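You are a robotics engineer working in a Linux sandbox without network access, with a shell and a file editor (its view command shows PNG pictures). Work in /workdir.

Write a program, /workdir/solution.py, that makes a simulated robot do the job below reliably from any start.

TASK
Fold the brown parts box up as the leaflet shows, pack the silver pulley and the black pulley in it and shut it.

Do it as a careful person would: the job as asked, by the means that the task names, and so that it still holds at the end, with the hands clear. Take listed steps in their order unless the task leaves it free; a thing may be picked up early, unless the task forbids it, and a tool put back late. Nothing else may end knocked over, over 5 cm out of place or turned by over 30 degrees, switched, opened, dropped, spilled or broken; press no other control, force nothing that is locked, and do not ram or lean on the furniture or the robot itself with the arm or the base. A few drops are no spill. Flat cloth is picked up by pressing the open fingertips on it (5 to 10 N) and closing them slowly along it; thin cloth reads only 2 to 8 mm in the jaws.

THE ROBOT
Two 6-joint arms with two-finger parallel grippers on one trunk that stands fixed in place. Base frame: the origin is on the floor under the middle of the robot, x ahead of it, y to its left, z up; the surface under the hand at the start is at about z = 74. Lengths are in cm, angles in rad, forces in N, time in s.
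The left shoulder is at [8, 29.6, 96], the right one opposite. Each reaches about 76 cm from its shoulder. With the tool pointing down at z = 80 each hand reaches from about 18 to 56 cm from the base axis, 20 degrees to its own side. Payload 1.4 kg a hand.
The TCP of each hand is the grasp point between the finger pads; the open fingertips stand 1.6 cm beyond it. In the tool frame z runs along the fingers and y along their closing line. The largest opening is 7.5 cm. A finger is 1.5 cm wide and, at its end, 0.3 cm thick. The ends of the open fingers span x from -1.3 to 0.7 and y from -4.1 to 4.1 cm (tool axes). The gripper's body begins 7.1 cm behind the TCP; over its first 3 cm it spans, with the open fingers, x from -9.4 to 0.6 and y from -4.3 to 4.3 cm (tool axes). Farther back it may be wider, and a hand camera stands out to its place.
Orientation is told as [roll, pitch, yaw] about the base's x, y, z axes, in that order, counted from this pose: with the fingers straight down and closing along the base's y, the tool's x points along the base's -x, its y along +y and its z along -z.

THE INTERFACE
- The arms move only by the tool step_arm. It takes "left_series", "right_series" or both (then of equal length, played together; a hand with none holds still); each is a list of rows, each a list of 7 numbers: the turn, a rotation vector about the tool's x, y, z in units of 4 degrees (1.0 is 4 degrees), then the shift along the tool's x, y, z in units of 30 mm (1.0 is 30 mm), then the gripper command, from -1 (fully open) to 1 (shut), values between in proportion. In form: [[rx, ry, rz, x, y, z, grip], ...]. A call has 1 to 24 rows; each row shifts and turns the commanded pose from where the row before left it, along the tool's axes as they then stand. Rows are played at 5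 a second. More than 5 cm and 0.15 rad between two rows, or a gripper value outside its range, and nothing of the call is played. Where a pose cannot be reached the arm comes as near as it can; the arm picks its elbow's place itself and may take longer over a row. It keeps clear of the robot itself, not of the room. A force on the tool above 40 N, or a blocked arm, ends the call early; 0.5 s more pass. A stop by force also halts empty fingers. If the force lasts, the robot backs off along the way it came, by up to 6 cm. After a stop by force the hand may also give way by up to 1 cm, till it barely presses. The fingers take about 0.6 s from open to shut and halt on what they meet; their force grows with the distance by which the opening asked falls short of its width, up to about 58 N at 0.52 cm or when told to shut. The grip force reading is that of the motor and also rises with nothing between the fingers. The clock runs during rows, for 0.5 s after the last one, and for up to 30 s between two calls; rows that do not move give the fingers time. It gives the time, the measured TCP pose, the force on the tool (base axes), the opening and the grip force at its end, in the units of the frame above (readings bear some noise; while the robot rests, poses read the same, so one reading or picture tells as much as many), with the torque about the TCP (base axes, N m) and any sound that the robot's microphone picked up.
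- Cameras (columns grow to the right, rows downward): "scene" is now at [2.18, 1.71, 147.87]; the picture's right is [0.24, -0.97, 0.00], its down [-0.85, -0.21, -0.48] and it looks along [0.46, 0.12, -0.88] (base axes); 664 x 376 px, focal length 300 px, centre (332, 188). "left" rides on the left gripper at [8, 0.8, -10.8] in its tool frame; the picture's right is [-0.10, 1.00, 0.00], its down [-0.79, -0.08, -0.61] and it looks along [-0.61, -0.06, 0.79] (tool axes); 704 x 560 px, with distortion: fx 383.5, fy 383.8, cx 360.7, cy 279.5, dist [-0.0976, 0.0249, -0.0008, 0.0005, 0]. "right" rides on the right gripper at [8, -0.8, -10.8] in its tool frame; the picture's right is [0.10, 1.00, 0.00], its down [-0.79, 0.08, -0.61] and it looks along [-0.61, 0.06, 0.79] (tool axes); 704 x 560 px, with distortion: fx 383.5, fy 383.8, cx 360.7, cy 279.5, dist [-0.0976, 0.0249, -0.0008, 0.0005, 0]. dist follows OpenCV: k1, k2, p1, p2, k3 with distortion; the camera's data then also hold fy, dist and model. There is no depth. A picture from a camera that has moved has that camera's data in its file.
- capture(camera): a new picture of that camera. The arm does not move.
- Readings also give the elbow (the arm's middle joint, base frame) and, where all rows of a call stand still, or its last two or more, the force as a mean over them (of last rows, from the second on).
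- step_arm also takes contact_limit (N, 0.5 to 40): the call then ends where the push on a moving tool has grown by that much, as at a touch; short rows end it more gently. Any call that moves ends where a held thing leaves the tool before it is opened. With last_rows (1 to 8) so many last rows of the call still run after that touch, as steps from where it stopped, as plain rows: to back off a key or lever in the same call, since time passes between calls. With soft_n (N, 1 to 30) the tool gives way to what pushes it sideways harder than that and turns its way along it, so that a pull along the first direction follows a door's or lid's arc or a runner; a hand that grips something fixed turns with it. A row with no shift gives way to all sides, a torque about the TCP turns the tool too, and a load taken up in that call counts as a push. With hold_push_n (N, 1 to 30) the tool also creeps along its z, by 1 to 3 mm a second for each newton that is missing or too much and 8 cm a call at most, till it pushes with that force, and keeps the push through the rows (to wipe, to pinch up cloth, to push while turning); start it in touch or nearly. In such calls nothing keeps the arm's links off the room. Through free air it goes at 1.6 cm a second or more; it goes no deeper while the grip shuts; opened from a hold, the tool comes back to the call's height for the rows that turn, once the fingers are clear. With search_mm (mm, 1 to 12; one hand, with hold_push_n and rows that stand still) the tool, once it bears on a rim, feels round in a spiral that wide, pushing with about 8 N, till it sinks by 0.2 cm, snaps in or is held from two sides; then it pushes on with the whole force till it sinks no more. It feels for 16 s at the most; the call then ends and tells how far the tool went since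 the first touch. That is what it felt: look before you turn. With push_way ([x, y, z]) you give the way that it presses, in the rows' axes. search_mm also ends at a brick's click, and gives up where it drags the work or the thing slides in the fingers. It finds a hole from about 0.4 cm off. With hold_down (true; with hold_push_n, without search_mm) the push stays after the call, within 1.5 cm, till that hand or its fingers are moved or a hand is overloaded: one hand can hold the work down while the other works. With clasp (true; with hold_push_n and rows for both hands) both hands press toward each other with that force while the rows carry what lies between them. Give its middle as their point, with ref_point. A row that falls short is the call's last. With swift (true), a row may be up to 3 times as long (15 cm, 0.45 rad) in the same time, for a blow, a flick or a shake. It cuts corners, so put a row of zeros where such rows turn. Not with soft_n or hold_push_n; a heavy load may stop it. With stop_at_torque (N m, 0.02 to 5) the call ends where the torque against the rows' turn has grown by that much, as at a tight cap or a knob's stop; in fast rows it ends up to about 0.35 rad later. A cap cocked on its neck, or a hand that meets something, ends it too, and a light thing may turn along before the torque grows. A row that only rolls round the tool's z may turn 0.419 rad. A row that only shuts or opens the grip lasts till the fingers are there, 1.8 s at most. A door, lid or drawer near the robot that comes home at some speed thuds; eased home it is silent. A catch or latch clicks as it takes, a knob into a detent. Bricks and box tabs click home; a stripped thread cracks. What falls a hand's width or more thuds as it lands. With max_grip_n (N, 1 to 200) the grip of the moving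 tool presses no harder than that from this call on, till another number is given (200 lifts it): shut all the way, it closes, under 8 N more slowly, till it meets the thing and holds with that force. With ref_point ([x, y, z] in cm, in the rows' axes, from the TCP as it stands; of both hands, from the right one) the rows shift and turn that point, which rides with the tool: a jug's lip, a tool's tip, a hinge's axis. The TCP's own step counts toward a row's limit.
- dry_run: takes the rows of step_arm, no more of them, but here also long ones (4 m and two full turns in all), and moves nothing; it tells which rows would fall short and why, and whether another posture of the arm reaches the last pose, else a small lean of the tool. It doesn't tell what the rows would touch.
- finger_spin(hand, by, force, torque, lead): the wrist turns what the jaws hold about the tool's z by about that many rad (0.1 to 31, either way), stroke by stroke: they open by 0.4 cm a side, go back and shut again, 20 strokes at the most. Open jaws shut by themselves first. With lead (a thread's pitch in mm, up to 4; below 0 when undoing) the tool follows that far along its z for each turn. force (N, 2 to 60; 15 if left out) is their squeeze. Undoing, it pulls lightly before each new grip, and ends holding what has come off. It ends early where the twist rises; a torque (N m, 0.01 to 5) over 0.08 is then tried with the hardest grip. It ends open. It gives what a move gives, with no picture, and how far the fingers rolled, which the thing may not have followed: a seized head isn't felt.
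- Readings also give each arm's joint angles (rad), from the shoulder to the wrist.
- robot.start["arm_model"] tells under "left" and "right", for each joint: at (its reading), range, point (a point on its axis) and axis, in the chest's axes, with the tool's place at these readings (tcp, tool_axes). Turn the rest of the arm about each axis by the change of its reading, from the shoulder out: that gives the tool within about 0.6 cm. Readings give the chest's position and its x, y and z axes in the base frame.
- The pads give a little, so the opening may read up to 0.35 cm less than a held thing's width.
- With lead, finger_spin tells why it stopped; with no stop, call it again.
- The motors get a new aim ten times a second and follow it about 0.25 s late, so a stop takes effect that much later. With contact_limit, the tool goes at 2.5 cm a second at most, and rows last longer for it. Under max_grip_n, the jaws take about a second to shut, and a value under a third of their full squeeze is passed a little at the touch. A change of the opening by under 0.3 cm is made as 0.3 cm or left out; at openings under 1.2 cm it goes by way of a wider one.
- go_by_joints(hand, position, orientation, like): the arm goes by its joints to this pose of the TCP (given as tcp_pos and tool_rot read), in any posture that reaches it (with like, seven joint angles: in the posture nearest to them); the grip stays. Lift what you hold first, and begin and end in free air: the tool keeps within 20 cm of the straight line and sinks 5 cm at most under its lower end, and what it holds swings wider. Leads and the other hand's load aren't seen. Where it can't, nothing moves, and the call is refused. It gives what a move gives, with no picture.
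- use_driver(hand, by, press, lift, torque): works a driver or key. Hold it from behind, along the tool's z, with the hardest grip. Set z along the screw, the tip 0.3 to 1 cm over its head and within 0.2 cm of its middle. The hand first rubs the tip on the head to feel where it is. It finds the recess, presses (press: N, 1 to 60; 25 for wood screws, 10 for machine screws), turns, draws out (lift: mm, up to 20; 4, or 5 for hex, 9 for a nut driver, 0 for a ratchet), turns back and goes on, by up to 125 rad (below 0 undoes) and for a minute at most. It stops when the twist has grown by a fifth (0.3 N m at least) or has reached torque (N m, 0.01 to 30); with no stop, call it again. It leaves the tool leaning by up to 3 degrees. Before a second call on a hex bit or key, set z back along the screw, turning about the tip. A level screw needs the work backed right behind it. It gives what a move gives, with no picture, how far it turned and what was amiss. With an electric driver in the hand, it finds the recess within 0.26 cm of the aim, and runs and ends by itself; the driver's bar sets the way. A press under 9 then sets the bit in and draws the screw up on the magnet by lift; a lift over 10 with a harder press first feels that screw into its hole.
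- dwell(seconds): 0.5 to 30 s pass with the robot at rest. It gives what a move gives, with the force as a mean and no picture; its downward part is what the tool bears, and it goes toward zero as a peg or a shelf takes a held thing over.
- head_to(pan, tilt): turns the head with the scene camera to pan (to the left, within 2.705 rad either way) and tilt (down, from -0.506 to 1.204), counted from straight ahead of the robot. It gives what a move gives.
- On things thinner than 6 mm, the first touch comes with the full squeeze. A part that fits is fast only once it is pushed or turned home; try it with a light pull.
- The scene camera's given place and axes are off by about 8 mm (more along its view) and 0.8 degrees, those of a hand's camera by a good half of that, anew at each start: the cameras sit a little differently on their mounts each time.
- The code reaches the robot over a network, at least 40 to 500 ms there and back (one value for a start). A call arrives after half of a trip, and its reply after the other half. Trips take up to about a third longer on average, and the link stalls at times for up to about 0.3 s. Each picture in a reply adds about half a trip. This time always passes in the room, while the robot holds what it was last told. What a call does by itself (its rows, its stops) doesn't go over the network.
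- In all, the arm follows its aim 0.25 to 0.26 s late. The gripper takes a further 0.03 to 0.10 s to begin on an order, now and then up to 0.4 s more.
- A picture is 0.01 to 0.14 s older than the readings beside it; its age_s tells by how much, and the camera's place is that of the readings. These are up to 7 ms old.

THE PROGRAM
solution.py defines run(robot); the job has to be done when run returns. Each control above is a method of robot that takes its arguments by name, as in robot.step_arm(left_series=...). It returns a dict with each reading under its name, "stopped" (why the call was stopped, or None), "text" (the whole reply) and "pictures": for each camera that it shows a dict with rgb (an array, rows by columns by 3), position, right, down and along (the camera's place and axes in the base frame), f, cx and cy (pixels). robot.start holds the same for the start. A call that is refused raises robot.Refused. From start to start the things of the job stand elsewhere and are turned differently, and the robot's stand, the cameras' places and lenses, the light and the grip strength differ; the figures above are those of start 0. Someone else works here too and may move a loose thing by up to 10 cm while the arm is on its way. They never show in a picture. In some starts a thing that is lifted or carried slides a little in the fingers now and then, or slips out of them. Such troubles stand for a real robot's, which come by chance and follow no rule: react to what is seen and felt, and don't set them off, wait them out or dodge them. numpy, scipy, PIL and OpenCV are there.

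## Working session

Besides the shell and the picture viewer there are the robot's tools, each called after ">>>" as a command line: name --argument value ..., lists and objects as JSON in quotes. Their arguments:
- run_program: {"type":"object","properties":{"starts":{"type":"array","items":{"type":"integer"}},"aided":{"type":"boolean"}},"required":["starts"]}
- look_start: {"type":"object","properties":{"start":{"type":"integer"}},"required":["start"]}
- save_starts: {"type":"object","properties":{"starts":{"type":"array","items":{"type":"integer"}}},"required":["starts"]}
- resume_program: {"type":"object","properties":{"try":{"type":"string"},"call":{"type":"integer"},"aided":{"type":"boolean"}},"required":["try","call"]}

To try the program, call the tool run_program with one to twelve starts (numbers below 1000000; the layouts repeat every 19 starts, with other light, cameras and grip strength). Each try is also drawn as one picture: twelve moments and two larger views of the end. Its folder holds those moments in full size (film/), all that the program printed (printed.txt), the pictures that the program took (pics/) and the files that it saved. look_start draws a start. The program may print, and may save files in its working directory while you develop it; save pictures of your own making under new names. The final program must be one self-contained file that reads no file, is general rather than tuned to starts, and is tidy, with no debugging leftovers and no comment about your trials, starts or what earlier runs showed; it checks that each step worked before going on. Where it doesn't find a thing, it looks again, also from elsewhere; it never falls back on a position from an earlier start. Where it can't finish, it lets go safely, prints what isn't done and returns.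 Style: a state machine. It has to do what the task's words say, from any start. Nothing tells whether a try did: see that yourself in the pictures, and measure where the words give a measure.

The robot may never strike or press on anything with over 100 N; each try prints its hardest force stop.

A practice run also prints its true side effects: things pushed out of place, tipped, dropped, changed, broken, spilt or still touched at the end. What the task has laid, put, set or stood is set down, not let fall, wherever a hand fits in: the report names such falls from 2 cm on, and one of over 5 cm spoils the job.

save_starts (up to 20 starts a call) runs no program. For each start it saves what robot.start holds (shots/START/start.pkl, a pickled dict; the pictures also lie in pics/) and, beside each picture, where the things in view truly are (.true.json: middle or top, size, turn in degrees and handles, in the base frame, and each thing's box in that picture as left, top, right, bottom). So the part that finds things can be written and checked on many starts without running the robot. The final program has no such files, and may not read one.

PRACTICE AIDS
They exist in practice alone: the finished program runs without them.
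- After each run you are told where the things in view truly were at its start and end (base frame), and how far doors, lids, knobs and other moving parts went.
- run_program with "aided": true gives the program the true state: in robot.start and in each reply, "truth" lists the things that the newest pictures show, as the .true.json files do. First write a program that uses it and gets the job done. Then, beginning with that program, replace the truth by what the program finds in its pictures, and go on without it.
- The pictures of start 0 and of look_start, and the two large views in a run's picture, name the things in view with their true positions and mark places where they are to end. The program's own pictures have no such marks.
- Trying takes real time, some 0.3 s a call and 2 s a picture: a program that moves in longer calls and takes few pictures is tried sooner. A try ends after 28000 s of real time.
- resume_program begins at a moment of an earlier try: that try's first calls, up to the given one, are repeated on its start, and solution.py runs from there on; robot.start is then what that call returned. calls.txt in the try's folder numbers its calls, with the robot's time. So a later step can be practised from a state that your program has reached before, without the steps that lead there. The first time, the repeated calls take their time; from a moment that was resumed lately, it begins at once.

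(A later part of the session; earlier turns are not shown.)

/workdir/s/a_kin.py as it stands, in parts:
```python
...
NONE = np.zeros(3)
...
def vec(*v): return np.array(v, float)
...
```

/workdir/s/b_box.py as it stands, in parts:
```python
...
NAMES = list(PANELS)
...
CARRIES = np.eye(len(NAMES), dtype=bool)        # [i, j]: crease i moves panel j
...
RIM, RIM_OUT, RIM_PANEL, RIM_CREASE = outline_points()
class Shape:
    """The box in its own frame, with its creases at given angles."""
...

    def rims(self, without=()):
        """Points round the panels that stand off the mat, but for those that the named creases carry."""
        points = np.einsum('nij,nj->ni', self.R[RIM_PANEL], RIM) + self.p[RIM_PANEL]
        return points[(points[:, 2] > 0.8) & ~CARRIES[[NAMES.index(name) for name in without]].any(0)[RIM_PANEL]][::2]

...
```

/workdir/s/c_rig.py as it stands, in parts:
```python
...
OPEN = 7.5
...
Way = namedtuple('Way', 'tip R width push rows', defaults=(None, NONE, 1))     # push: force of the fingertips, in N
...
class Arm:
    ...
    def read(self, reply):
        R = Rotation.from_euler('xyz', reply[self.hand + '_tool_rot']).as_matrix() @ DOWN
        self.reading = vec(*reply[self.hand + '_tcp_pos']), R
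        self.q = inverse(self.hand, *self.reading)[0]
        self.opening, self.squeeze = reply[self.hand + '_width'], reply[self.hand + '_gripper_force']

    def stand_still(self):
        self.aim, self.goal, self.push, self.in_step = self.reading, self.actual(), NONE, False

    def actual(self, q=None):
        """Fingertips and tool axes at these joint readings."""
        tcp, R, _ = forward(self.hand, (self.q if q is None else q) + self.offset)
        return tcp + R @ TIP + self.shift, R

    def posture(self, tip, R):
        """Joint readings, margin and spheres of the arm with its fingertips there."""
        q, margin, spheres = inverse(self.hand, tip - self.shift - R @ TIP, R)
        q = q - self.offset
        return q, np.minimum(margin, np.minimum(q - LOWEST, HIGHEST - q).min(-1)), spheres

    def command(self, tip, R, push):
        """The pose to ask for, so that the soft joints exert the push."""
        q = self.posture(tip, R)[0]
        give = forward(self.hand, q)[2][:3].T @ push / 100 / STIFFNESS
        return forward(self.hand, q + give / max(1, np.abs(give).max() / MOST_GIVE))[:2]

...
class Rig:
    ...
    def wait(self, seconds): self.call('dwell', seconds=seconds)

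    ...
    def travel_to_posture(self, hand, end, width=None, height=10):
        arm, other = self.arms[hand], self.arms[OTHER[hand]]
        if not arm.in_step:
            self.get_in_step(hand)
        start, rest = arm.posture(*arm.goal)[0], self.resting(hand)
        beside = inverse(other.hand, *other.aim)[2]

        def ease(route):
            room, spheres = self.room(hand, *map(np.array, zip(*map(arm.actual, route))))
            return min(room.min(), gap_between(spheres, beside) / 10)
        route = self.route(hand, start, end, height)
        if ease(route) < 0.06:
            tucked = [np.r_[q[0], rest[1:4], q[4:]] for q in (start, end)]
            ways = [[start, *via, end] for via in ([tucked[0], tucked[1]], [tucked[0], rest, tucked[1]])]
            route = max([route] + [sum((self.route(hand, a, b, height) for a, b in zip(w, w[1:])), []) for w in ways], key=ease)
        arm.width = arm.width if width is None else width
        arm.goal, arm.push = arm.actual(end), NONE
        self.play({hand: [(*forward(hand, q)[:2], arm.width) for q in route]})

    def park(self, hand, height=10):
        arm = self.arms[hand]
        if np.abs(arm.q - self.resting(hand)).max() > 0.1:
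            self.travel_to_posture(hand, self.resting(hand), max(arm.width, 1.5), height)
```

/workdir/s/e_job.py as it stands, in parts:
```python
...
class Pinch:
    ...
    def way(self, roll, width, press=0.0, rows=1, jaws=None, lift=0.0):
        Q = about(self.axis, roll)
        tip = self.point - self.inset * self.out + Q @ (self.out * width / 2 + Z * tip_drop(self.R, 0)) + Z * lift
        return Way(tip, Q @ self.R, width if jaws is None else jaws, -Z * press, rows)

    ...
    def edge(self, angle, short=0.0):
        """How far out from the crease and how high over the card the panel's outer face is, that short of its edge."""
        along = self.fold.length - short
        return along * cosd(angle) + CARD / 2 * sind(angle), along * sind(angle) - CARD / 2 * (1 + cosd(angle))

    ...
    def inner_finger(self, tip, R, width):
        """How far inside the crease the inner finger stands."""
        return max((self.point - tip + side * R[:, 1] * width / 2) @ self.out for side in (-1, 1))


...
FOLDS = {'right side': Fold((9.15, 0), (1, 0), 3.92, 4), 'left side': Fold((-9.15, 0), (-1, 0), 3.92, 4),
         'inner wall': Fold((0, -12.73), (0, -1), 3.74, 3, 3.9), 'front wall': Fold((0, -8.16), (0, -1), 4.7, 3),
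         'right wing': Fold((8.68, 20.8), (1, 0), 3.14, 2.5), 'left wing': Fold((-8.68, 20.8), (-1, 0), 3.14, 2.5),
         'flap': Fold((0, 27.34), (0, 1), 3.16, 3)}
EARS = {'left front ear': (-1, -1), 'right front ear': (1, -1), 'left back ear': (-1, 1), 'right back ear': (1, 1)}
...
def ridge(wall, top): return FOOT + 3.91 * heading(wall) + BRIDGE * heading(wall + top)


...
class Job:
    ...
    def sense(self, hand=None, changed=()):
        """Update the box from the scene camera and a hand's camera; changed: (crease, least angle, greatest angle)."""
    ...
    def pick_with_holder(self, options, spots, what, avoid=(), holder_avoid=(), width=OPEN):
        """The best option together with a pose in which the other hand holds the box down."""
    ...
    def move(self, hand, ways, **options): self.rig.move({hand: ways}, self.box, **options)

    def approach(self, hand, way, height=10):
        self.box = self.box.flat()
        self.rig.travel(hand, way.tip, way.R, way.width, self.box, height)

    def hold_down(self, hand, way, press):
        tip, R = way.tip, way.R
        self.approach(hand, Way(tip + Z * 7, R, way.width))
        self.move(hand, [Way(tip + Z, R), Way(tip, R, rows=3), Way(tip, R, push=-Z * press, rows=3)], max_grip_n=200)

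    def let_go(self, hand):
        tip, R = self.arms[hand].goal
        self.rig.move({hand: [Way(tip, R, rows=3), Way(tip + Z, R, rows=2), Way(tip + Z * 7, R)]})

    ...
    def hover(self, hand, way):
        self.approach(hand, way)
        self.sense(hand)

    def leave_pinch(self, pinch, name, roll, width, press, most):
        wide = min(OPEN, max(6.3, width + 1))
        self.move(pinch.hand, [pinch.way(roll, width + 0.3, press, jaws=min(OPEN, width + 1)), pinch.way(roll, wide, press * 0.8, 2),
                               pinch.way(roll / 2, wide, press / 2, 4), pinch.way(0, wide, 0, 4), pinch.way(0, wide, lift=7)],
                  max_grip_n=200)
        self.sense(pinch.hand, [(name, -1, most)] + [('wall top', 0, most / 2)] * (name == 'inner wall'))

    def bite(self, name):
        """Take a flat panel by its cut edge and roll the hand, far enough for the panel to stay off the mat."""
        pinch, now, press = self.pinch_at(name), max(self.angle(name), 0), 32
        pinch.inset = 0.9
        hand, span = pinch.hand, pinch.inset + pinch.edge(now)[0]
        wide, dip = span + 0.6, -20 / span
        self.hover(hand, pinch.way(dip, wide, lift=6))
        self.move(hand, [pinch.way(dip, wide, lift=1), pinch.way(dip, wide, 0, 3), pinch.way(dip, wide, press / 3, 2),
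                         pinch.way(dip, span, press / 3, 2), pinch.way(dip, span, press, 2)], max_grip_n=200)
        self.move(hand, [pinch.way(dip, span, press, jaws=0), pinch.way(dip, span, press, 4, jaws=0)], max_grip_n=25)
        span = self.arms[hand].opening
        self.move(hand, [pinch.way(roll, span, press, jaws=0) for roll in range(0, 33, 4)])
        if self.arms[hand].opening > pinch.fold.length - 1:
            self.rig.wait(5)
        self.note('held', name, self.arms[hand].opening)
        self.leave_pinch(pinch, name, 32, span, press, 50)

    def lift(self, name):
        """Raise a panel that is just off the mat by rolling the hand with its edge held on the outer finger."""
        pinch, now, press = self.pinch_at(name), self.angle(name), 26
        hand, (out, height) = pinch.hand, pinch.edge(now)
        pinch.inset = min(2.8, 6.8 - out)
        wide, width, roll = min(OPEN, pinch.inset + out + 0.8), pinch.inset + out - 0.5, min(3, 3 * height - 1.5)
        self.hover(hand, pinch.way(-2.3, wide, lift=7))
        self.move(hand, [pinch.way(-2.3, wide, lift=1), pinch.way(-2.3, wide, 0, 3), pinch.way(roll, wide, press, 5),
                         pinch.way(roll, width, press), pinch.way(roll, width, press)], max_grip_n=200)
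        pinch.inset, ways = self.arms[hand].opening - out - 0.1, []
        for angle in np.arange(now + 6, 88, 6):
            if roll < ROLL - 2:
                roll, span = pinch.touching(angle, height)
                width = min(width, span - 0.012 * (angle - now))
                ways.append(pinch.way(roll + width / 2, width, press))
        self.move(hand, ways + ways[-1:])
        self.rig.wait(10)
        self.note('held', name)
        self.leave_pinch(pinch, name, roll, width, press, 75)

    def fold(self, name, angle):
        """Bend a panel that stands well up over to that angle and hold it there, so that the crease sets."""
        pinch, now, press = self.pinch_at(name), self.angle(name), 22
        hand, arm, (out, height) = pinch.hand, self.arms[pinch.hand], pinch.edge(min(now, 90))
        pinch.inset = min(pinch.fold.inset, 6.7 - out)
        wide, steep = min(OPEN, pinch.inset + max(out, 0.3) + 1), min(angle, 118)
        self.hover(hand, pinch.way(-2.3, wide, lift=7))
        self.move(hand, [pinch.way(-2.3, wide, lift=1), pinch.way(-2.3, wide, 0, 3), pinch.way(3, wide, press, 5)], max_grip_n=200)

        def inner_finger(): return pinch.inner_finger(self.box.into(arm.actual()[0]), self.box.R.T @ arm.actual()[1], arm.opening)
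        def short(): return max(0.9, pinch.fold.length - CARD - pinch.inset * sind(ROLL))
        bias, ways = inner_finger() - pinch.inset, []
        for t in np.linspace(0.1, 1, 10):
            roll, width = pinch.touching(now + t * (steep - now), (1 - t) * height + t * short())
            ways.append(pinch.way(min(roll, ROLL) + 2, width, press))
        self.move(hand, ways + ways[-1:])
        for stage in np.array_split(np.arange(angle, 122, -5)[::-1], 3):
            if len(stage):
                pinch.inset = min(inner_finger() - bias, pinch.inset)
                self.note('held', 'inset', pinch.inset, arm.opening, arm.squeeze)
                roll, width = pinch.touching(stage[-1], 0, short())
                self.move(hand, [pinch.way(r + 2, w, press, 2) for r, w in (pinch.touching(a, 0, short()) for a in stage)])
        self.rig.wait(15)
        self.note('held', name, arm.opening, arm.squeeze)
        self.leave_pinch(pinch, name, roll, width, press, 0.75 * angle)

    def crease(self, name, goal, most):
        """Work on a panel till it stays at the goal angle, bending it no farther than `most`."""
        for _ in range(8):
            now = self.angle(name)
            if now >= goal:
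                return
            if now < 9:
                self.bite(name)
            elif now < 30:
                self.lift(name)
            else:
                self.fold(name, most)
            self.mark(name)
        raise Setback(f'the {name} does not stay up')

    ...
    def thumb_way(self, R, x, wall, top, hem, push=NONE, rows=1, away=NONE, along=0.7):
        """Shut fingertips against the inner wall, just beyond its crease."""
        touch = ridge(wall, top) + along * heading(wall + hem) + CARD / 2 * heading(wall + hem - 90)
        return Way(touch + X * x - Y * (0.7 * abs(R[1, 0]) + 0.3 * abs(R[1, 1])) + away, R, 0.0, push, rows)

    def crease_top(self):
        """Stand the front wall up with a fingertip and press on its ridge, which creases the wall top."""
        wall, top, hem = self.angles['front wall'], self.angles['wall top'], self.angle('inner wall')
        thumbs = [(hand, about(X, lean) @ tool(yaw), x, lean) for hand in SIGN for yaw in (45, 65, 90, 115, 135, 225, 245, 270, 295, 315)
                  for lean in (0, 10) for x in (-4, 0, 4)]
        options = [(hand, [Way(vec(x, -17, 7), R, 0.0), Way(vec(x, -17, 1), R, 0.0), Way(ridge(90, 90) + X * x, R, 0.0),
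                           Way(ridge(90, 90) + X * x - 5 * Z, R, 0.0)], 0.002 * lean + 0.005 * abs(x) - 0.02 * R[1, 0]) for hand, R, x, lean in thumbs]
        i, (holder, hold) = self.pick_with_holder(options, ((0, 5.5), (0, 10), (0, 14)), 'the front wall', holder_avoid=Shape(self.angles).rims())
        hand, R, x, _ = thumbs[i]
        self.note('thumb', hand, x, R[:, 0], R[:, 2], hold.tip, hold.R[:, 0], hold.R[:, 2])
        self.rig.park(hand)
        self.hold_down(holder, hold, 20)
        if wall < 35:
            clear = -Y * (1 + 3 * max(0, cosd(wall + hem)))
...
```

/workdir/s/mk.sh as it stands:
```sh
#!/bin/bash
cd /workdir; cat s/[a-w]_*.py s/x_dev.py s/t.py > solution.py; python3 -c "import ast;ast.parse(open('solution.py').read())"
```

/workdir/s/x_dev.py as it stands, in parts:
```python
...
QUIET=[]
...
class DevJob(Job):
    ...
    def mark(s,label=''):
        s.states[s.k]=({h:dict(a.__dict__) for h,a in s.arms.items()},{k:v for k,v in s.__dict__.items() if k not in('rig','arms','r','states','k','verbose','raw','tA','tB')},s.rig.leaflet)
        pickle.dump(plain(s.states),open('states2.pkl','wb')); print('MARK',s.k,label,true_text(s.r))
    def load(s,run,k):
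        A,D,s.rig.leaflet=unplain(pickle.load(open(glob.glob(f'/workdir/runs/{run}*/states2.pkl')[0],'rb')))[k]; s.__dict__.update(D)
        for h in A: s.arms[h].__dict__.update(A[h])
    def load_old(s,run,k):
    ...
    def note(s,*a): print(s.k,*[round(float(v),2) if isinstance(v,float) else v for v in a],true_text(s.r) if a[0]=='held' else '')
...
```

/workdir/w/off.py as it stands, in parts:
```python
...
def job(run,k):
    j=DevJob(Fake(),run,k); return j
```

>>> resume_program --try "073_start6" --call 330 --aided true

```text
start 6: the program ran to its end; ended at 1049 s after 34 calls; force stops 0; side effects: none; picture: runs/074_start6/film.png
truly, at the start (base frame, cm): brown parts box middle [34.8, 3.3, 74.1], turned -19.0 degrees; silver pulley middle [51.8, -10.0, 75.3], turned 134.0 degrees; brown parts box inside top [34.9, 3.5, 74.3], turned -19.0 degrees; black pulley middle [29.3, -18.9, 75.3], turned 109.0 degrees; brown parts box left back ear middle [27.6, 16.4, 74.1], turned to 0.0 degrees (shut 90.0, open 0.0); brown parts box back wall middle [38.1, 12.9, 74.1], turned to -0.0 degrees (shut 90.0, open 0.0); brown parts box left side middle [24.3, 6.9, 74.1], turned to 0.0 degrees (shut 90.0, open 0.0); brown parts box left lid wing middle [31.7, 25.5, 74.1], turned to 0.0 degrees (shut 90.0, open 0.0); brown parts box lid middle [41.2, 22.0, 74.1], turned to 0.0 degrees (shut 90.0, open 0.0); brown parts box inner wall middle [30.1, -10.5, 74.1], turned to 0.0 degrees (shut 90.0, open 0.0); brown parts box right back ear middle [48.6, 9.3, 74.1], turned to 0.0 degrees (shut 90.0, open 0.0); brown parts box left front ear middle [21.0, -2.8, 74.1], turned to 0.0 degrees (shut 90.0, open 0.0); brown parts box wall top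 middle [30.8, -8.4, 74.1], turned to 0.0 degrees (shut 90.0, open 0.0); brown parts box front wall middle [31.6, -6.3, 74.1], turned to -0.0 degrees (shut 90.0, open 0.0); brown parts box right side middle [45.3, -0.3, 74.1], turned to 0.0 degrees (shut 90.0, open 0.0); brown parts box right lid wing middle [50.9, 19.0, 74.1], turned to 0.0 degrees (shut 90.0, open 0.0)
truly, at the end (base frame, cm): brown parts box middle [40.6, 10.2, 74.2], turned -4.0 degrees; silver pulley middle [51.8, -10.0, 75.3], turned 134.0 degrees; brown parts box inside top [40.6, 10.3, 74.3], turned -4.0 degrees; black pulley middle [29.3, -18.9, 75.3], turned 109.0 degrees; brown parts box back wall middle [41.3, 20.3, 74.2], turned to -0.0 degrees (shut 90.0, open 0.0); brown parts box lid middle [42.0, 29.8, 74.1], turned to 0.0 degrees (shut 90.0, open 0.0); brown parts box inner wall middle [39.5, -4.2, 75.2], turned to 31.5 degrees (shut 90.0, open 0.0); brown parts box front wall middle [39.8, 0.1, 74.2], turned to -0.0 degrees (shut 90.0, open 0.0); brown parts box wall top middle [39.6, -2.2, 74.2], turned to 0.0 degrees (shut 90.0, open 0.0); brown parts box left back ear middle [33.6, 18.9, 76.6], turned to 81.3 degrees (shut 90.0, open 0.0); brown parts box left front ear middle [32.6, 2.4, 76.7], turned to 78.3 degrees (shut 90.0, open 0.0); brown parts box right back ear middle [49.0, 17.6, 76.8], turned to 83.2 degrees (shut 90.0, open 0.0); brown parts box right front ear middle [47.6, 1.3, 76.8], turned to 78.8 degrees (shut 90.0, open 0.0); brown parts box left lid wing middle [31.9, 30.9, 74.2], turned to 0.1 degrees (shut 90.0, open 0.0); brown parts box right lid wing middle [52.2, 29.3, 74.2], turned to 0.1 degrees (shut 90.0, open 0.0); brown parts box lid flap middle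 [42.6, 37.2, 75.7], turned to 99.8 degrees (shut 90.0, open 0.0)
truly, parts that move: brown parts box left back ear turns from 90 (shut) to 0 (open) degrees: 0 at the start, 0 to 138.5 on the way, 81.3 at the end; brown parts box back wall turns from 90 (shut) to 0 (open) degrees: -0 at the start, -0.3 to 2.9 on the way, -0 at the end; brown parts box left side turns from 90 (shut) to 0 (open) degrees: 0 at the start, 0 to 81.5 on the way, 74.2 at the end; brown parts box left lid wing turns from 90 (shut) to 0 (open) degrees: 0 at the start, 0 to 0.1 on the way, 0.1 at the end; brown parts box lid turns from 90 (shut) to 0 (open) degrees: 0 at the start, -0.2 to 0.1 on the way, 0 at the end; brown parts box inner wall turns from 90 (shut) to 0 (open) degrees: 0 at the start, 0 to 96.8 on the way, 31.5 at the end; brown parts box right back ear turns from 90 (shut) to 0 (open) degrees: 0 at the start, 0 to 141.6 on the way, 83.2 at the end; brown parts box left front ear turns from 90 (shut) to 0 (open) degrees: 0 at the start, 0 to 133.7 on the way, 78.3 at the end
 -1.] [ 0.  14.   0.3] [-0.87 -0.5   0.  ] [ 0.  0. -1.] 
  see 342 right [-0.11 -0.22 -0.09] 253/0.48 611/0.42 BAD FL 92 true 100
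MARK 342 raise hover LFE=78 RFE=79 IW=54 B(40.6,10.2,74.1,-4.0,0)
  343 r to [  0.   -13.95   1.49] err [0.24 0.59 0.8 ] [ 1.7 -0.6  0.2] w0.0 g44.5 LFE=78 RFE=79 WT=6 IW=87 B(40.6,10.2,74.1,-4.0,0)
  344 r to [ -0.   -12.77   3.67] err [ 0.25 -0.09  0.31] [ 0.4 -0.2 -0.1] w0.0 g44.6 LFE=78 RFE=79 FW=7 WT=6 IW=83 BW=3 B(40.6,10.2,74.6,-4.0,3)
  345 r to [  0.   -10.63   5.1 ] err [0.18 1.96 1.06] [ 4.  -1.3  0.4] w0.0 g43.8 LFE=78 RFE=79 IW=54 B(40.6,10.2,74.2,-4.0,0)
  346 r to [-0.   -8.07  5.34] err [0.41 1.96 0.48] [ 4.4 -1.3  0.1] w0.0 g44.5 RS=68 LFE=78 RFE=79 IW=54 B(40.6,10.2,74.2,-4.0,0)
347 held RS=68 LFE=78 RFE=79 IW=54 B(40.6,10.2,74.2,-4.0,0)
  348 r to [  0.   -13.47   8.8 ] err [-0.39  0.19 -0.43] [-0.2  0.4  0. ] w0.0 g44.9 LFE=78 RFE=79 IW=54 B(40.6,10.2,74.2,-4.0,0)
  see 350 right [ 0.18 -0.41  0.02] 353/0.48 578/0.41 FW=-0 IW=52 BAD FL 94 true 100
  351 r to [  0.   -15.48   5.6 ] err [0.11 0.39 0.26] [ 0.3 -0.2  0. ] w0.0 g44.4 LFE=78 RFE=79 IW=54 B(40.6,10.2,74.2,-4.0,0)
  see 353 right [ 0.13 -0.41 -0.06] 287/0.50 598/0.42 BAD RBE 79 true 83 BAD FL 92 true 100
MARK 353 thumb hover LFE=78 RFE=79 IW=54 B(40.6,10.2,74.2,-4.0,0)
  354 r to [ -0.   -13.98   0.6 ] err [-0.14 -0.58  0.33] [-1.1  0.1 -0. ] w0.0 g44.3 LFE=78 RFE=79 FW=-2 WT=-3 IW=18 B(40.6,10.2,74.2,-4.0,1)
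  355 r to [-0.   -8.41  5.2 ] err [0.3  2.43 0.04] [ 4.9 -1.3  0.3] w0.0 g44.7 RS=68 LFE=78 RFE=79 IW=32 B(40.6,10.2,74.2,-4.0,0)
  356 r to [-0.   -8.07  4.9 ] err [-1.03 -1.22 -3.28] [-3.5  1.9  0.1] w0.0 g43.8 LS=74 LFE=78 RFE=79 IW=32 B(40.6,10.2,74.2,-4.0,0)
  357 r to [ 0.   -7.81  4.72] err [-1.61 -2.81 -4.47] [-7.1  2.6  0.2] w0.0 g44.3 LS=74 LFE=78 RFE=79 IW=32 B(40.6,10.2,74.1,-4.0,0)
  358 r to [-0.   -7.64  4.5 ] err [-1.66 -3.04 -4.4 ] [-7.4  2.9  0.2] w0.0 g44.4 LS=74 LFE=78 RFE=79 IW=32 B(40.6,10.2,74.1,-4.0,0)
  359 r to [-0.   -7.57  4.22] err [-1.72 -3.13 -4.24] [-7.7  3.1  0.4] w0.0 g44.4 LS=74 LFE=78 RFE=79 IW=32 B(40.6,10.2,74.1,-4.0,0)
360 held LS=74 LFE=78 RFE=79 IW=32 B(40.6,10.2,74.1,-4.0,0)
  361 r to [ -0.   -10.56   9.8 ] err [-0.21  0.28 -0.57] [-0.   0.3  0. ] w0.0 g44.5 LFE=78 RFE=79 IW=32 B(40.6,10.2,74.2,-4.0,0)
  see 364 right [ 0.26 -0.4  -0.03] 380/0.21 534/0.38 FW=57 IW=54 WT=-0 BAD FW 57 true -0 BAD FL 94 true 100 BAD WT -0 true 0 BAD IW 54 true 32
MARK 364 top LFE=78 RFE=79 IW=32 B(40.6,10.2,74.2,-4.0,0)
```

```bash
cd /workdir; cut -c1-170 runs/074*/printed.txt | head -18
```

```text
MARK 337 dragged LS=74 RS=68 LFE=78 RFE=79 IW=54 B(40.6,10.2,74.2,-4.0,0)
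337 pair the front wall 0.3 0.31 0.3 
337 thumb right 0 [-0.71  0.71  0.  ] [ 0.  0. -1.] [ 0.  14.   0.3] [-0.87 -0.5   0.  ] [ 0.  0. -1.] 
  see 342 right [-0.11 -0.22 -0.09] 253/0.48 611/0.42 BAD FL 92 true 100
MARK 342 raise hover LFE=78 RFE=79 IW=54 B(40.6,10.2,74.1,-4.0,0)
  343 r to [  0.   -13.95   1.49] err [0.24 0.59 0.8 ] [ 1.7 -0.6  0.2] w0.0 g44.5 LFE=78 RFE=79 WT=6 IW=87 B(40.6,10.2,74.1,-4.0,0)
  344 r to [ -0.   -12.77   3.67] err [ 0.25 -0.09  0.31] [ 0.4 -0.2 -0.1] w0.0 g44.6 LFE=78 RFE=79 FW=7 WT=6 IW=83 BW=3 B(40.6,10.2,74.6,-4.0,3)
  345 r to [  0.   -10.63   5.1 ] err [0.18 1.96 1.06] [ 4.  -1.3  0.4] w0.0 g43.8 LFE=78 RFE=79 IW=54 B(40.6,10.2,74.2,-4.0,0)
  346 r to [-0.   -8.07  5.34] err [0.41 1.96 0.48] [ 4.4 -1.3  0.1] w0.0 g44.5 RS=68 LFE=78 RFE=79 IW=54 B(40.6,10.2,74.2,-4.0,0)
347 held RS=68 LFE=78 RFE=79 IW=54 B(40.6,10.2,74.2,-4.0,0)
  348 r to [  0.   -13.47   8.8 ] err [-0.39  0.19 -0.43] [-0.2  0.4  0. ] w0.0 g44.9 LFE=78 RFE=79 IW=54 B(40.6,10.2,74.2,-4.0,0)
  see 350 right [ 0.18 -0.41  0.02] 353/0.48 578/0.41 FW=-0 IW=52 BAD FL 94 true 100
  351 r to [  0.   -15.48   5.6 ] err [0.11 0.39 0.26] [ 0.3 -0.2  0. ] w0.0 g44.4 LFE=78 RFE=79 IW=54 B(40.6,10.2,74.2,-4.0,0)
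  see 353 right [ 0.13 -0.41 -0.06] 287/0.50 598/0.42 BAD RBE 79 true 83 BAD FL 92 true 100
MARK 353 thumb hover LFE=78 RFE=79 IW=54 B(40.6,10.2,74.2,-4.0,0)
  354 r to [ -0.   -13.98   0.6 ] err [-0.14 -0.58  0.33] [-1.1  0.1 -0. ] w0.0 g44.3 LFE=78 RFE=79 FW=-2 WT=-3 IW=18 B(40.6,10.2,74.2,-4.0,1)
  355 r to [-0.   -8.41  5.2 ] err [0.3  2.43 0.04] [ 4.9 -1.3  0.3] w0.0 g44.7 RS=68 LFE=78 RFE=79 IW=32 B(40.6,10.2,74.2,-4.0,0)
  356 r to [-0.   -8.07  4.9 ] err [-1.03 -1.22 -3.28] [-3.5  1.9  0.1] w0.0 g43.8 LS=74 LFE=78 RFE=79 IW=32 B(40.6,10.2,74.2,-4.0,0)
```

```bash
cd /workdir; python3 - <<'E'
s=open('s/c_rig.py').read()
s=s.replace("self.aim, self.goal, self.push, self.in_step = self.reading, self.actual(), NONE, False","self.aim, self.goal, self.push, self.trim, self.in_step = self.reading, self.actual(), NONE, NONE, False")
s=s.replace("        q = self.posture(tip, R)[0]\n        give","        q = self.posture(tip + self.trim, R)[0]\n        give")
s=s.replace("        arm.goal, arm.push = arm.actual(end), NONE\n","        arm.goal, arm.push, arm.trim = arm.actual(end), NONE, NONE\n")
open('s/c_rig.py','w').write(s)

s=open('s/e_job.py').read()
s=s.replace('''    def approach(self''','''    def steer(self, hand, ways, axes=(1, 1, 1), tries=1, **options):
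        """Move, and trim the next moves by what the fingertips have missed along these axes of the box."""
        arm = self.arms[hand]
        for _ in range(tries):
            self.move(hand, ways, **options)
            miss = (arm.goal[0] - arm.actual()[0]) @ self.box.R * axes
            trim = arm.trim + self.box.R @ miss * 0.8
            arm.trim, ways = trim / max(1, np.linalg.norm(trim) / 1.6), [ways[-1]._replace(rows=2)]
            if np.linalg.norm(miss) < 0.15:
                break

    def approach(self''')
# landing with room for an overhanging hem
s=s.replace('''    def leave_pinch(''','''    def reach_out(self, name):
        """How far beyond its crease a panel reaches, with what it carries."""
        shape, fold = Shape(self.angles), FOLDS[name]
        carried = CARRIES[NAMES.index(name)][RIM_PANEL] & ~np.isin(RIM_PANEL, [NAMES.index(ear) for ear in EARS]) & (np.abs(RIM[:, 1] + 16.7) > 0.15)
        return float(((shape.points()[carried, :2] - fold.point) @ fold.outward).max())

    def land(self, pinch, name, roll, wide, press):
        """Come down astride the panel and stand the inner finger on the card."""
        aside = pinch.out * np.clip(pinch.inset + self.reach_out(name) + 0.8 - wide, 0, 1.5)
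        above = [pinch.way(-2.3, wide, lift=lift) for lift in (7, 1)]
        self.hover(pinch.hand, above[0]._replace(tip=above[0].tip + aside))
        self.move(pinch.hand, [above[1]._replace(tip=above[1].tip + aside), pinch.way(-2.3, wide, lift=0.8, rows=2), pinch.way(-2.3, wide, 0, 2),
                               pinch.way(roll, wide, press, 4)], max_grip_n=200)

    def leave_pinch(''')
a=s.index("        pinch.inset = 0.9\n"); b=s.index("        self.move(hand, [pinch.way(dip, span, press, jaws=0)")
s=s[:a]+'''        pinch.inset = 0.9
        hand, span = pinch.hand, pinch.inset + pinch.edge(now)[0]
        dip = -20 / span
        self.land(pinch, name, dip, min(OPEN, pinch.inset + self.reach_out(name) + 0.7), press / 3)
        self.move(hand, [pinch.way(dip, span, press / 3, 2), pinch.way(dip, span, press, 2)])
'''+s[b:]
a=s.index("        pinch.inset = min(2.8, 6.8 - out)"); b=s.index("        pinch.inset, ways = self.arms[hand].opening - out - 0.1")
s=s[:a]+'''        pinch.inset = np.clip(OPEN - 0.5 - self.reach_out(name), 0.9, 2.8)
        width, roll = pinch.inset + out - 0.5, min(3, 3 * height - 1.5)
        self.land(pinch, name, roll, min(OPEN, pinch.inset + self.reach_out(name) + 0.8), press)
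        self.move(hand, [pinch.way(roll, width, press, 2), pinch.way(roll, width, press)])
'''+s[b:]
a=s.index("        pinch.inset = min(pinch.fold.inset, 6.7 - out)"); b=s.index("        def inner_finger(): return")
s=s[:a]+'''        pinch.inset, steep = min(pinch.fold.inset, 6.7 - out), min(angle, 118)
        self.land(pinch, name, 3, min(OPEN, pinch.inset + max(out, 0.3) + 1), press)

'''+s[b:]
s=s.replace("            elif now < 30:","            elif now < 30 or name == 'front wall':")
a=s.index("        options = [(hand, [Way(vec(x, -17, 7)")
s=s[:a]+'''        options = [(hand, [Way(vec(x, -14, 8), R, 0.0), Way(vec(x, -14, 3), R, 0.0), Way(ridge(90, 90) + X * x, R, 0.0),
                           Way(ridge(90, 90) + X * x - 5 * Z, R, 0.0)], 0.002 * lean + 0.005 * abs(x) - 0.02 * R[1, 0]) for hand, R, x, lean in thumbs]
        i, (holder, hold) = self.pick_with_holder(options, ((0, 4), (0, 5.5)), 'the front wall', holder_avoid=Shape(self.angles).rims())
        hand, R, x, _ = thumbs[i]
        self.note('thumb', hand, x, R[:, 0], R[:, 2], hold.tip, hold.R[:, 0], hold.R[:, 2])
        self.rig.park(hand)
        self.hold_down(holder, hold, 20)
        self.hover(hand, self.thumb_way(R, x, wall, top, hem, away=5 * Z - 1.8 * Y))
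        self.mark('thumb hover'); self.verbose = True
        self.steer(hand, [self.thumb_way(R, x, wall, top, hem, rows=4, away=-1.8 * Y)], tries=3, max_grip_n=200)
        self.steer(hand, [self.thumb_way(R, x, wall + 3, top, hem + 5, Y, 4)])
        for stage in np.array_split(np.linspace(wall + 5, 89, 15), 5):
            self.steer(hand, [self.thumb_way(R, x, a, top + 3, hem + 5, Y * 3 - Z * max(0, a - 65) / 8) for a in stage])
        self.steer(hand, [Way(ridge(89, 15) + X * x + Z * 0.2, R, 0.0, Y * 2 - Z * 12, 5)], (1, 1, 0))
        for top in (40, 65, 90, 90):
            self.steer(hand, [Way(ridge(89, top) + X * x + Z * 0.15, R, 0.0, -Z * (12 + top / 4.5), 4)], (1, 1, 0))
        self.rig.wait(15)
        self.note('held')
        self.move(hand, [Way(ridge(89, 60) + X * x + Z * 0.15, R, 0.0, Y * 2 - Z * 3, 6), Way(ridge(60, 50) + X * x + Z * 0.6, R, 0.0, NONE, 6),
                         Way(ridge(50, 50) + X * x + Z * 6, R, 0.0)])
        self.verbose = False
        self.let_go(holder)
        self.sense(hand, [('front wall', 30, 95), ('inner wall', 20, 130), ('wall top', 0, 90)])
'''
open('s/e_job.py','w').write(s)
s=open('s/b_box.py').read()
s=s.replace('''    def rims(self''','''    def points(self): return np.einsum('nij,nj->ni', self.R[RIM_PANEL], RIM) + self.p[RIM_PANEL]

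    def rims(self''').replace("        points = np.einsum('nij,nj->ni', self.R[RIM_PANEL], RIM) + self.p[RIM_PANEL]\n","        points = self.points()\n")
open('s/b_box.py','w').write(s)
s=open('s/x_dev.py').read()
s=s.replace("        for h in A: s.arms[h].__dict__.update(A[h])","        for h in A: s.arms[h].__dict__.update({'trim':NONE,**A[h]})")
open('s/x_dev.py','w').write(s)
E
cat > s/t.py <<'E'
def run(robot):
    j=DevJob(robot,'074',337); QUIET[:]='FL','LBE','RBE'
    j.crease('front wall',33,80)
    j.crease_top(); j.mark('top')
E
sh s/mk.sh; cat > w/e.py <<'E'
exec(open('/workdir/w/off.py').read())
j=job('074',337)
print([(n,round(j.reach_out(n),2)) for n in FOLDS])
j.angles.update({'front wall':34})
class Stop(Exception): pass
def stop(*a): raise Stop
j.rig.park=stop
try: j.crease_top()
except Stop: pass
E
python3 w/e.py
```

```text
[('right side', 1.44), ('left side', 1.08), ('inner wall', 2.21), ('front wall', 6.78), ('right wing', 3.14), ('left wing', 3.14), ('flap', -0.0)]
337 pair the front wall 0.27 0.27 0.29 
337 thumb right -4 [-0.71  0.7   0.12] [ 0.    0.17 -0.98] [0.   5.5  0.47] [ 0.    0.97 -0.24] [-0.   -0.24 -0.97] 
```

>>> resume_program --try "074_start6" --call 337 --aided true

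```text
start 6: the program ran to its end; ended at 1131 s after 63 calls; force stops 0; side effects: none; picture: runs/075_start6/film.png
truly, at the start (base frame, cm): brown parts box middle [34.8, 3.3, 74.1], turned -19.0 degrees; silver pulley middle [51.8, -10.0, 75.3], turned 134.0 degrees; brown parts box inside top [34.9, 3.5, 74.3], turned -19.0 degrees; black pulley middle [29.3, -18.9, 75.3], turned 109.0 degrees; brown parts box left back ear middle [27.6, 16.4, 74.1], turned to 0.0 degrees (shut 90.0, open 0.0); brown parts box back wall middle [38.1, 12.9, 74.1], turned to -0.0 degrees (shut 90.0, open 0.0); brown parts box left side middle [24.3, 6.9, 74.1], turned to 0.0 degrees (shut 90.0, open 0.0); brown parts box left lid wing middle [31.7, 25.5, 74.1], turned to 0.0 degrees (shut 90.0, open 0.0); brown parts box lid middle [41.2, 22.0, 74.1], turned to 0.0 degrees (shut 90.0, open 0.0); brown parts box inner wall middle [30.1, -10.5, 74.1], turned to 0.0 degrees (shut 90.0, open 0.0); brown parts box right back ear middle [48.6, 9.3, 74.1], turned to 0.0 degrees (shut 90.0, open 0.0); brown parts box left front ear middle [21.0, -2.8, 74.1], turned to 0.0 degrees (shut 90.0, open 0.0); brown parts box wall top middle [30.8, -8.4, 74.1], turned to 0.0 degrees (shut 90.0, open 0.0); brown parts box front wall middle [31.6, -6.3, 74.1], turned to -0.0 degrees (shut 90.0, open 0.0); brown parts box right side middle [45.3, -0.3, 74.1], turned to 0.0 degrees (shut 90.0, open 0.0); brown parts box right lid wing middle [50.9, 19.0, 74.1], turned to 0.0 degrees (shut 90.0, open 0.0)
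truly, at the end (base frame, cm): brown parts box middle [40.7, 13.6, 74.2], turned -2.0 degrees; silver pulley middle [51.8, -10.0, 75.3], turned 134.0 degrees; brown parts box inside top [40.7, 13.8, 74.3], turned -2.0 degrees; black pulley middle [29.3, -18.9, 75.3], turned 109.0 degrees; brown parts box inner wall middle [40.4, 3.7, 79.8], turned to 54.3 degrees (shut 90.0, open 0.0); brown parts box wall top middle [40.4, 3.1, 77.7], turned to 1.5 degrees (shut 90.0, open 0.0); brown parts box left front ear middle [33.0, 5.5, 76.7], turned to 79.2 degrees (shut 90.0, open 0.0); brown parts box back wall middle [41.0, 23.7, 74.2], turned to 0.0 degrees (shut 90.0, open 0.0); brown parts box right back ear middle [48.6, 21.5, 76.7], turned to 83.0 degrees (shut 90.0, open 0.0); brown parts box left back ear middle [33.3, 22.0, 76.7], turned to 81.1 degrees (shut 90.0, open 0.0); brown parts box front wall middle [40.5, 4.4, 75.8], turned to 56.4 degrees (shut 90.0, open 0.0); brown parts box left side middle [31.0, 13.9, 76.0], turned to 72.7 degrees (shut 90.0, open 0.0); brown parts box right side middle [50.5, 13.3, 76.0], turned to 72.4 degrees (shut 90.0, open 0.0); brown parts box right front ear middle [47.9, 5.3, 76.7], turned to 82.6 degrees (shut 90.0, open 0.0); brown parts box lid middle [41.2, 33.3, 74.2], turned to -0.0 degrees (shut 90.0, open 0.0); brown parts box left lid wing middle [31.1, 33.9, 74.2], turned to 0.1 degrees (shut 90.0, open 0.0)
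truly, parts that move: brown parts box left back ear turns from 90 (shut) to 0 (open) degrees: 0 at the start, 0 to 81.3 on the way, 81.1 at the end; brown parts box back wall turns from 90 (shut) to 0 (open) degrees: -0 at the start, -0.1 to 0.1 on the way, 0 at the end; brown parts box left side turns from 90 (shut) to 0 (open) degrees: 0 at the start, 0 to 74.2 on the way, 72.7 at the end; brown parts box left lid wing turns from 90 (shut) to 0 (open) degrees: 0 at the start, 0 to 0.1 on the way, 0.1 at the end; brown parts box lid turns from 90 (shut) to 0 (open) degrees: 0 at the start, -0.1 to 0.1 on the way, -0 at the end; brown parts box inner wall turns from 90 (shut) to 0 (open) degrees: 0 at the start, 0 to 89.1 on the way, 54.3 at the end; brown parts box right back ear turns from 90 (shut) to 0 (open) degrees: 0 at the start, 0 to 83.2 on the way, 83 at the end; brown parts box left front ear turns from 90 (shut) to 0 (open) degrees: 0 at the start, 0 to 122.3 on the way, 79.2 at the end
0.47] [ 0.    0.97 -0.24] [-0.   -0.24 -0.97] 
MARK 382 thumb hover LS=69 RS=67 LFE=79 RFE=83 FW=56 IW=54 B(40.7,13.6,74.1,-1.0,0)
  383 r to [ -4.   -13.     4.68] err [0.11 0.06 0.2 ] [ 0.1 -0.4 -0.2] w0.0 g38.4 LS=69 RS=67 LFE=79 RFE=83 FW=56 IW=54 B(40.7,13.6,74.1,-1.0,0)
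  384 r to [ -4.   -13.     4.68] err [0.07 0.08 0.03] [ 0.1 -0.4 -0.2] w0.0 g38.1 LS=69 RS=67 LFE=79 RFE=83 FW=56 IW=54 B(40.7,13.6,74.1,-1.0,0)
  385 r to [ -4.   -10.9    4.77] err [0.11 0.22 0.19] [ 1.2 -0.8  0.1] w0.0 g38.2 LS=69 RS=67 LFE=79 RFE=83 FW=58 IW=54 B(40.7,13.6,74.1,-1.0,0)
  386 r to [ -4.   -10.39   4.97] err [0.04 0.79 0.24] [ 2.6 -1.1  0.3] w0.0 g37.7 LS=69 RS=67 LFE=81 RFE=83 FW=70 IW=54 B(40.7,13.6,74.1,-1.0,0)
  387 r to [-4.   -9.89  5.1 ] err [0.05 0.44 0.07] [ 3.1 -1.   0.2] w0.0 g38.1 LS=69 RS=67 LFE=81 RFE=83 FW=70 WT=2 IW=59 B(40.7,13.6,74.1,-1.0,0)
  388 r to [-4.   -9.38  5.18] err [ 0.05 -0.07 -0.03] [ 2.9 -1.1  0.2] w0.0 g37.4 LS=69 RS=67 LFE=81 RFE=83 FW=70 WT=2 IW=59 B(40.7,13.6,74.1,-1.0,0)
  389 r to [-4.   -8.87  5.21] err [-0.   -0.31 -0.05] [ 2.6 -1.1 -0.2] w0.0 g38.0 LS=69 RS=67 LFE=82 RFE=83 FW=72 WT=2 IW=59 B(40.7,13.6,74.1,-1.0,0)
  390 r to [-4.   -8.35  5.18] err [ 0.04 -0.1  -0.09] [ 2.5 -1.2  0.2] w0.0 g38.0 LS=69 RS=67 LFE=85 RFE=85 FW=79 WT=2 IW=62 B(40.7,13.6,74.1,-1.0,0)
  391 r to [-4.   -8.07  4.9 ] err [-0.01 -0.46 -0.4 ] [ 1.  -0.9 -0.1] w0.0 g37.6 LS=69 RS=67 LFE=84 RFE=84 FW=77 WT=6 IW=80 B(40.7,13.6,74.1,-1.0,0)
  392 r to [-4.   -7.81  4.72] err [-0.3  -0.97 -0.56] [-0.6 -0.1 -0.2] w0.0 g37.7 LS=69 RS=67 LFE=84 RFE=84 FW=77 WT=6 IW=81 B(40.7,13.6,74.1,-1.0,0)
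  393 r to [-4.   -7.64  4.5 ] err [-0.45 -1.31 -0.72] [-2.9  1.3  0.1] w0.0 g37.8 LS=69 RS=68 LFE=84 RFE=84 FW=76 WT=6 IW=83 B(40.7,13.6,74.1,-1.0,0)
  394 r to [-4.   -7.57  4.22] err [-0.45 -1.22 -0.71] [-4.5  2.4 -0. ] w0.0 g37.7 LS=69 RS=68 LFE=85 RFE=86 FW=78 WT=6 IW=84 B(40.7,13.6,74.1,-1.0,0)
  395 r to [-4.   -7.57  4.22] err [-0.44 -1.15 -0.71] [-4.8  2.6  0.1] w0.0 g37.8 LS=69 RS=69 LFE=86 RFE=87 FW=78 WT=6 IW=84 B(40.7,13.6,74.1,-1.0,0)
396 held LS=73 RS=72 LFE=84 RFE=86 FW=76 WT=8 IW=89 B(40.7,13.6,74.1,-2.0,0)
  397 r to [ -4.   -10.56   9.8 ] err [ 0.2   1.66 -0.6 ] [-0.1  0.6 -0. ] w0.0 g37.7 LS=73 RS=72 LFE=79 RFE=83 FW=56 IW=54 B(40.7,13.6,74.1,-2.0,0)
  see 400 right [ 0.21 -0.28  0.13] 475/0.39 475/0.52 FW=45 IW=-22 WT=87 BAD FW 45 true 56 BAD WT 87 true 2 BAD IW -22 true 54
MARK 400 top LS=73 RS=72 LFE=79 RFE=83 FW=56 IW=54 B(40.7,13.6,74.2,-2.0,0)
```

```bash
cd /workdir; grep -v "^  see" runs/075*/printed.txt | cut -c1-170 | head -22
```

```text
337 pinch front wall left [ 1.5  -8.16  0.3 ] 0.0 
344 held front wall 3.46 LS=74 RS=68 LFE=78 RFE=79 FW=36 WT=11 IW=79 B(40.6,10.0,74.1,-4.0,0)
MARK 347 front wall LS=74 RS=68 LFE=78 RFE=76 FW=8 IW=43 B(40.6,12.4,74.2,-2.0,0)
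347 pinch front wall left [ 1.5  -8.16  0.3 ] 0.0 
354 held front wall LS=74 RS=68 LFE=78 RFE=76 FW=53 WT=4 IW=66 B(40.6,12.4,74.1,-2.0,0)
MARK 357 front wall LS=74 RS=68 LFE=78 RFE=76 FW=26 IW=54 B(40.6,12.4,74.2,-2.0,0)
357 pinch front wall left [ 1.5  -8.16  0.3 ] 0.0 
364 held front wall LS=74 RS=68 LFE=82 RFE=80 FW=68 WT=2 IW=56 B(40.7,13.3,74.1,-1.0,0)
MARK 367 front wall LS=74 RS=68 LFE=79 RFE=80 FW=38 IW=54 B(40.7,13.5,74.2,-1.0,0)
367 pinch front wall left [ 1.5  -8.16  0.3 ] 0.0 
374 held front wall LS=69 RS=67 LFE=115 RFE=111 FW=98 WT=3 IW=54 B(40.7,13.5,74.1,-1.0,0)
MARK 377 front wall LS=69 RS=67 LFE=79 RFE=83 FW=56 IW=54 B(40.7,13.5,74.2,-1.0,0)
377 pair the front wall 0.27 0.27 0.29 
377 thumb right -4 [-0.71  0.7   0.12] [ 0.    0.17 -0.98] [0.   5.5  0.47] [ 0.    0.97 -0.24] [-0.   -0.24 -0.97] 
MARK 382 thumb hover LS=69 RS=67 LFE=79 RFE=83 FW=56 IW=54 B(40.7,13.6,74.1,-1.0,0)
  383 r to [ -4.   -13.     4.68] err [0.11 0.06 0.2 ] [ 0.1 -0.4 -0.2] w0.0 g38.4 LS=69 RS=67 LFE=79 RFE=83 FW=56 IW=54 B(40.7,13.6,74.1,-1.0,0)
  384 r to [ -4.   -13.     4.68] err [0.07 0.08 0.03] [ 0.1 -0.4 -0.2] w0.0 g38.1 LS=69 RS=67 LFE=79 RFE=83 FW=56 IW=54 B(40.7,13.6,74.1,-1.0,0)
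  385 r to [ -4.   -10.9    4.77] err [0.11 0.22 0.19] [ 1.2 -0.8  0.1] w0.0 g38.2 LS=69 RS=67 LFE=79 RFE=83 FW=58 IW=54 B(40.7,13.6,74.1,-1.0,0)
  386 r to [ -4.   -10.39   4.97] err [0.04 0.79 0.24] [ 2.6 -1.1  0.3] w0.0 g37.7 LS=69 RS=67 LFE=81 RFE=83 FW=70 IW=54 B(40.7,13.6,74.1,-1.0,0)
  387 r to [-4.   -9.89  5.1 ] err [0.05 0.44 0.07] [ 3.1 -1.   0.2] w0.0 g38.1 LS=69 RS=67 LFE=81 RFE=83 FW=70 WT=2 IW=59 B(40.7,13.6,74.1,-1.0,0)
  388 r to [-4.   -9.38  5.18] err [ 0.05 -0.07 -0.03] [ 2.9 -1.1  0.2] w0.0 g37.4 LS=69 RS=67 LFE=81 RFE=83 FW=70 WT=2 IW=59 B(40.7,13.6,74.1,-1.0,0)
  389 r to [-4.   -8.87  5.21] err [-0.   -0.31 -0.05] [ 2.6 -1.1 -0.2] w0.0 g38.0 LS=69 RS=67 LFE=82 RFE=83 FW=72 WT=2 IW=59 B(40.7,13.6,74.1,-1.0,0)
```

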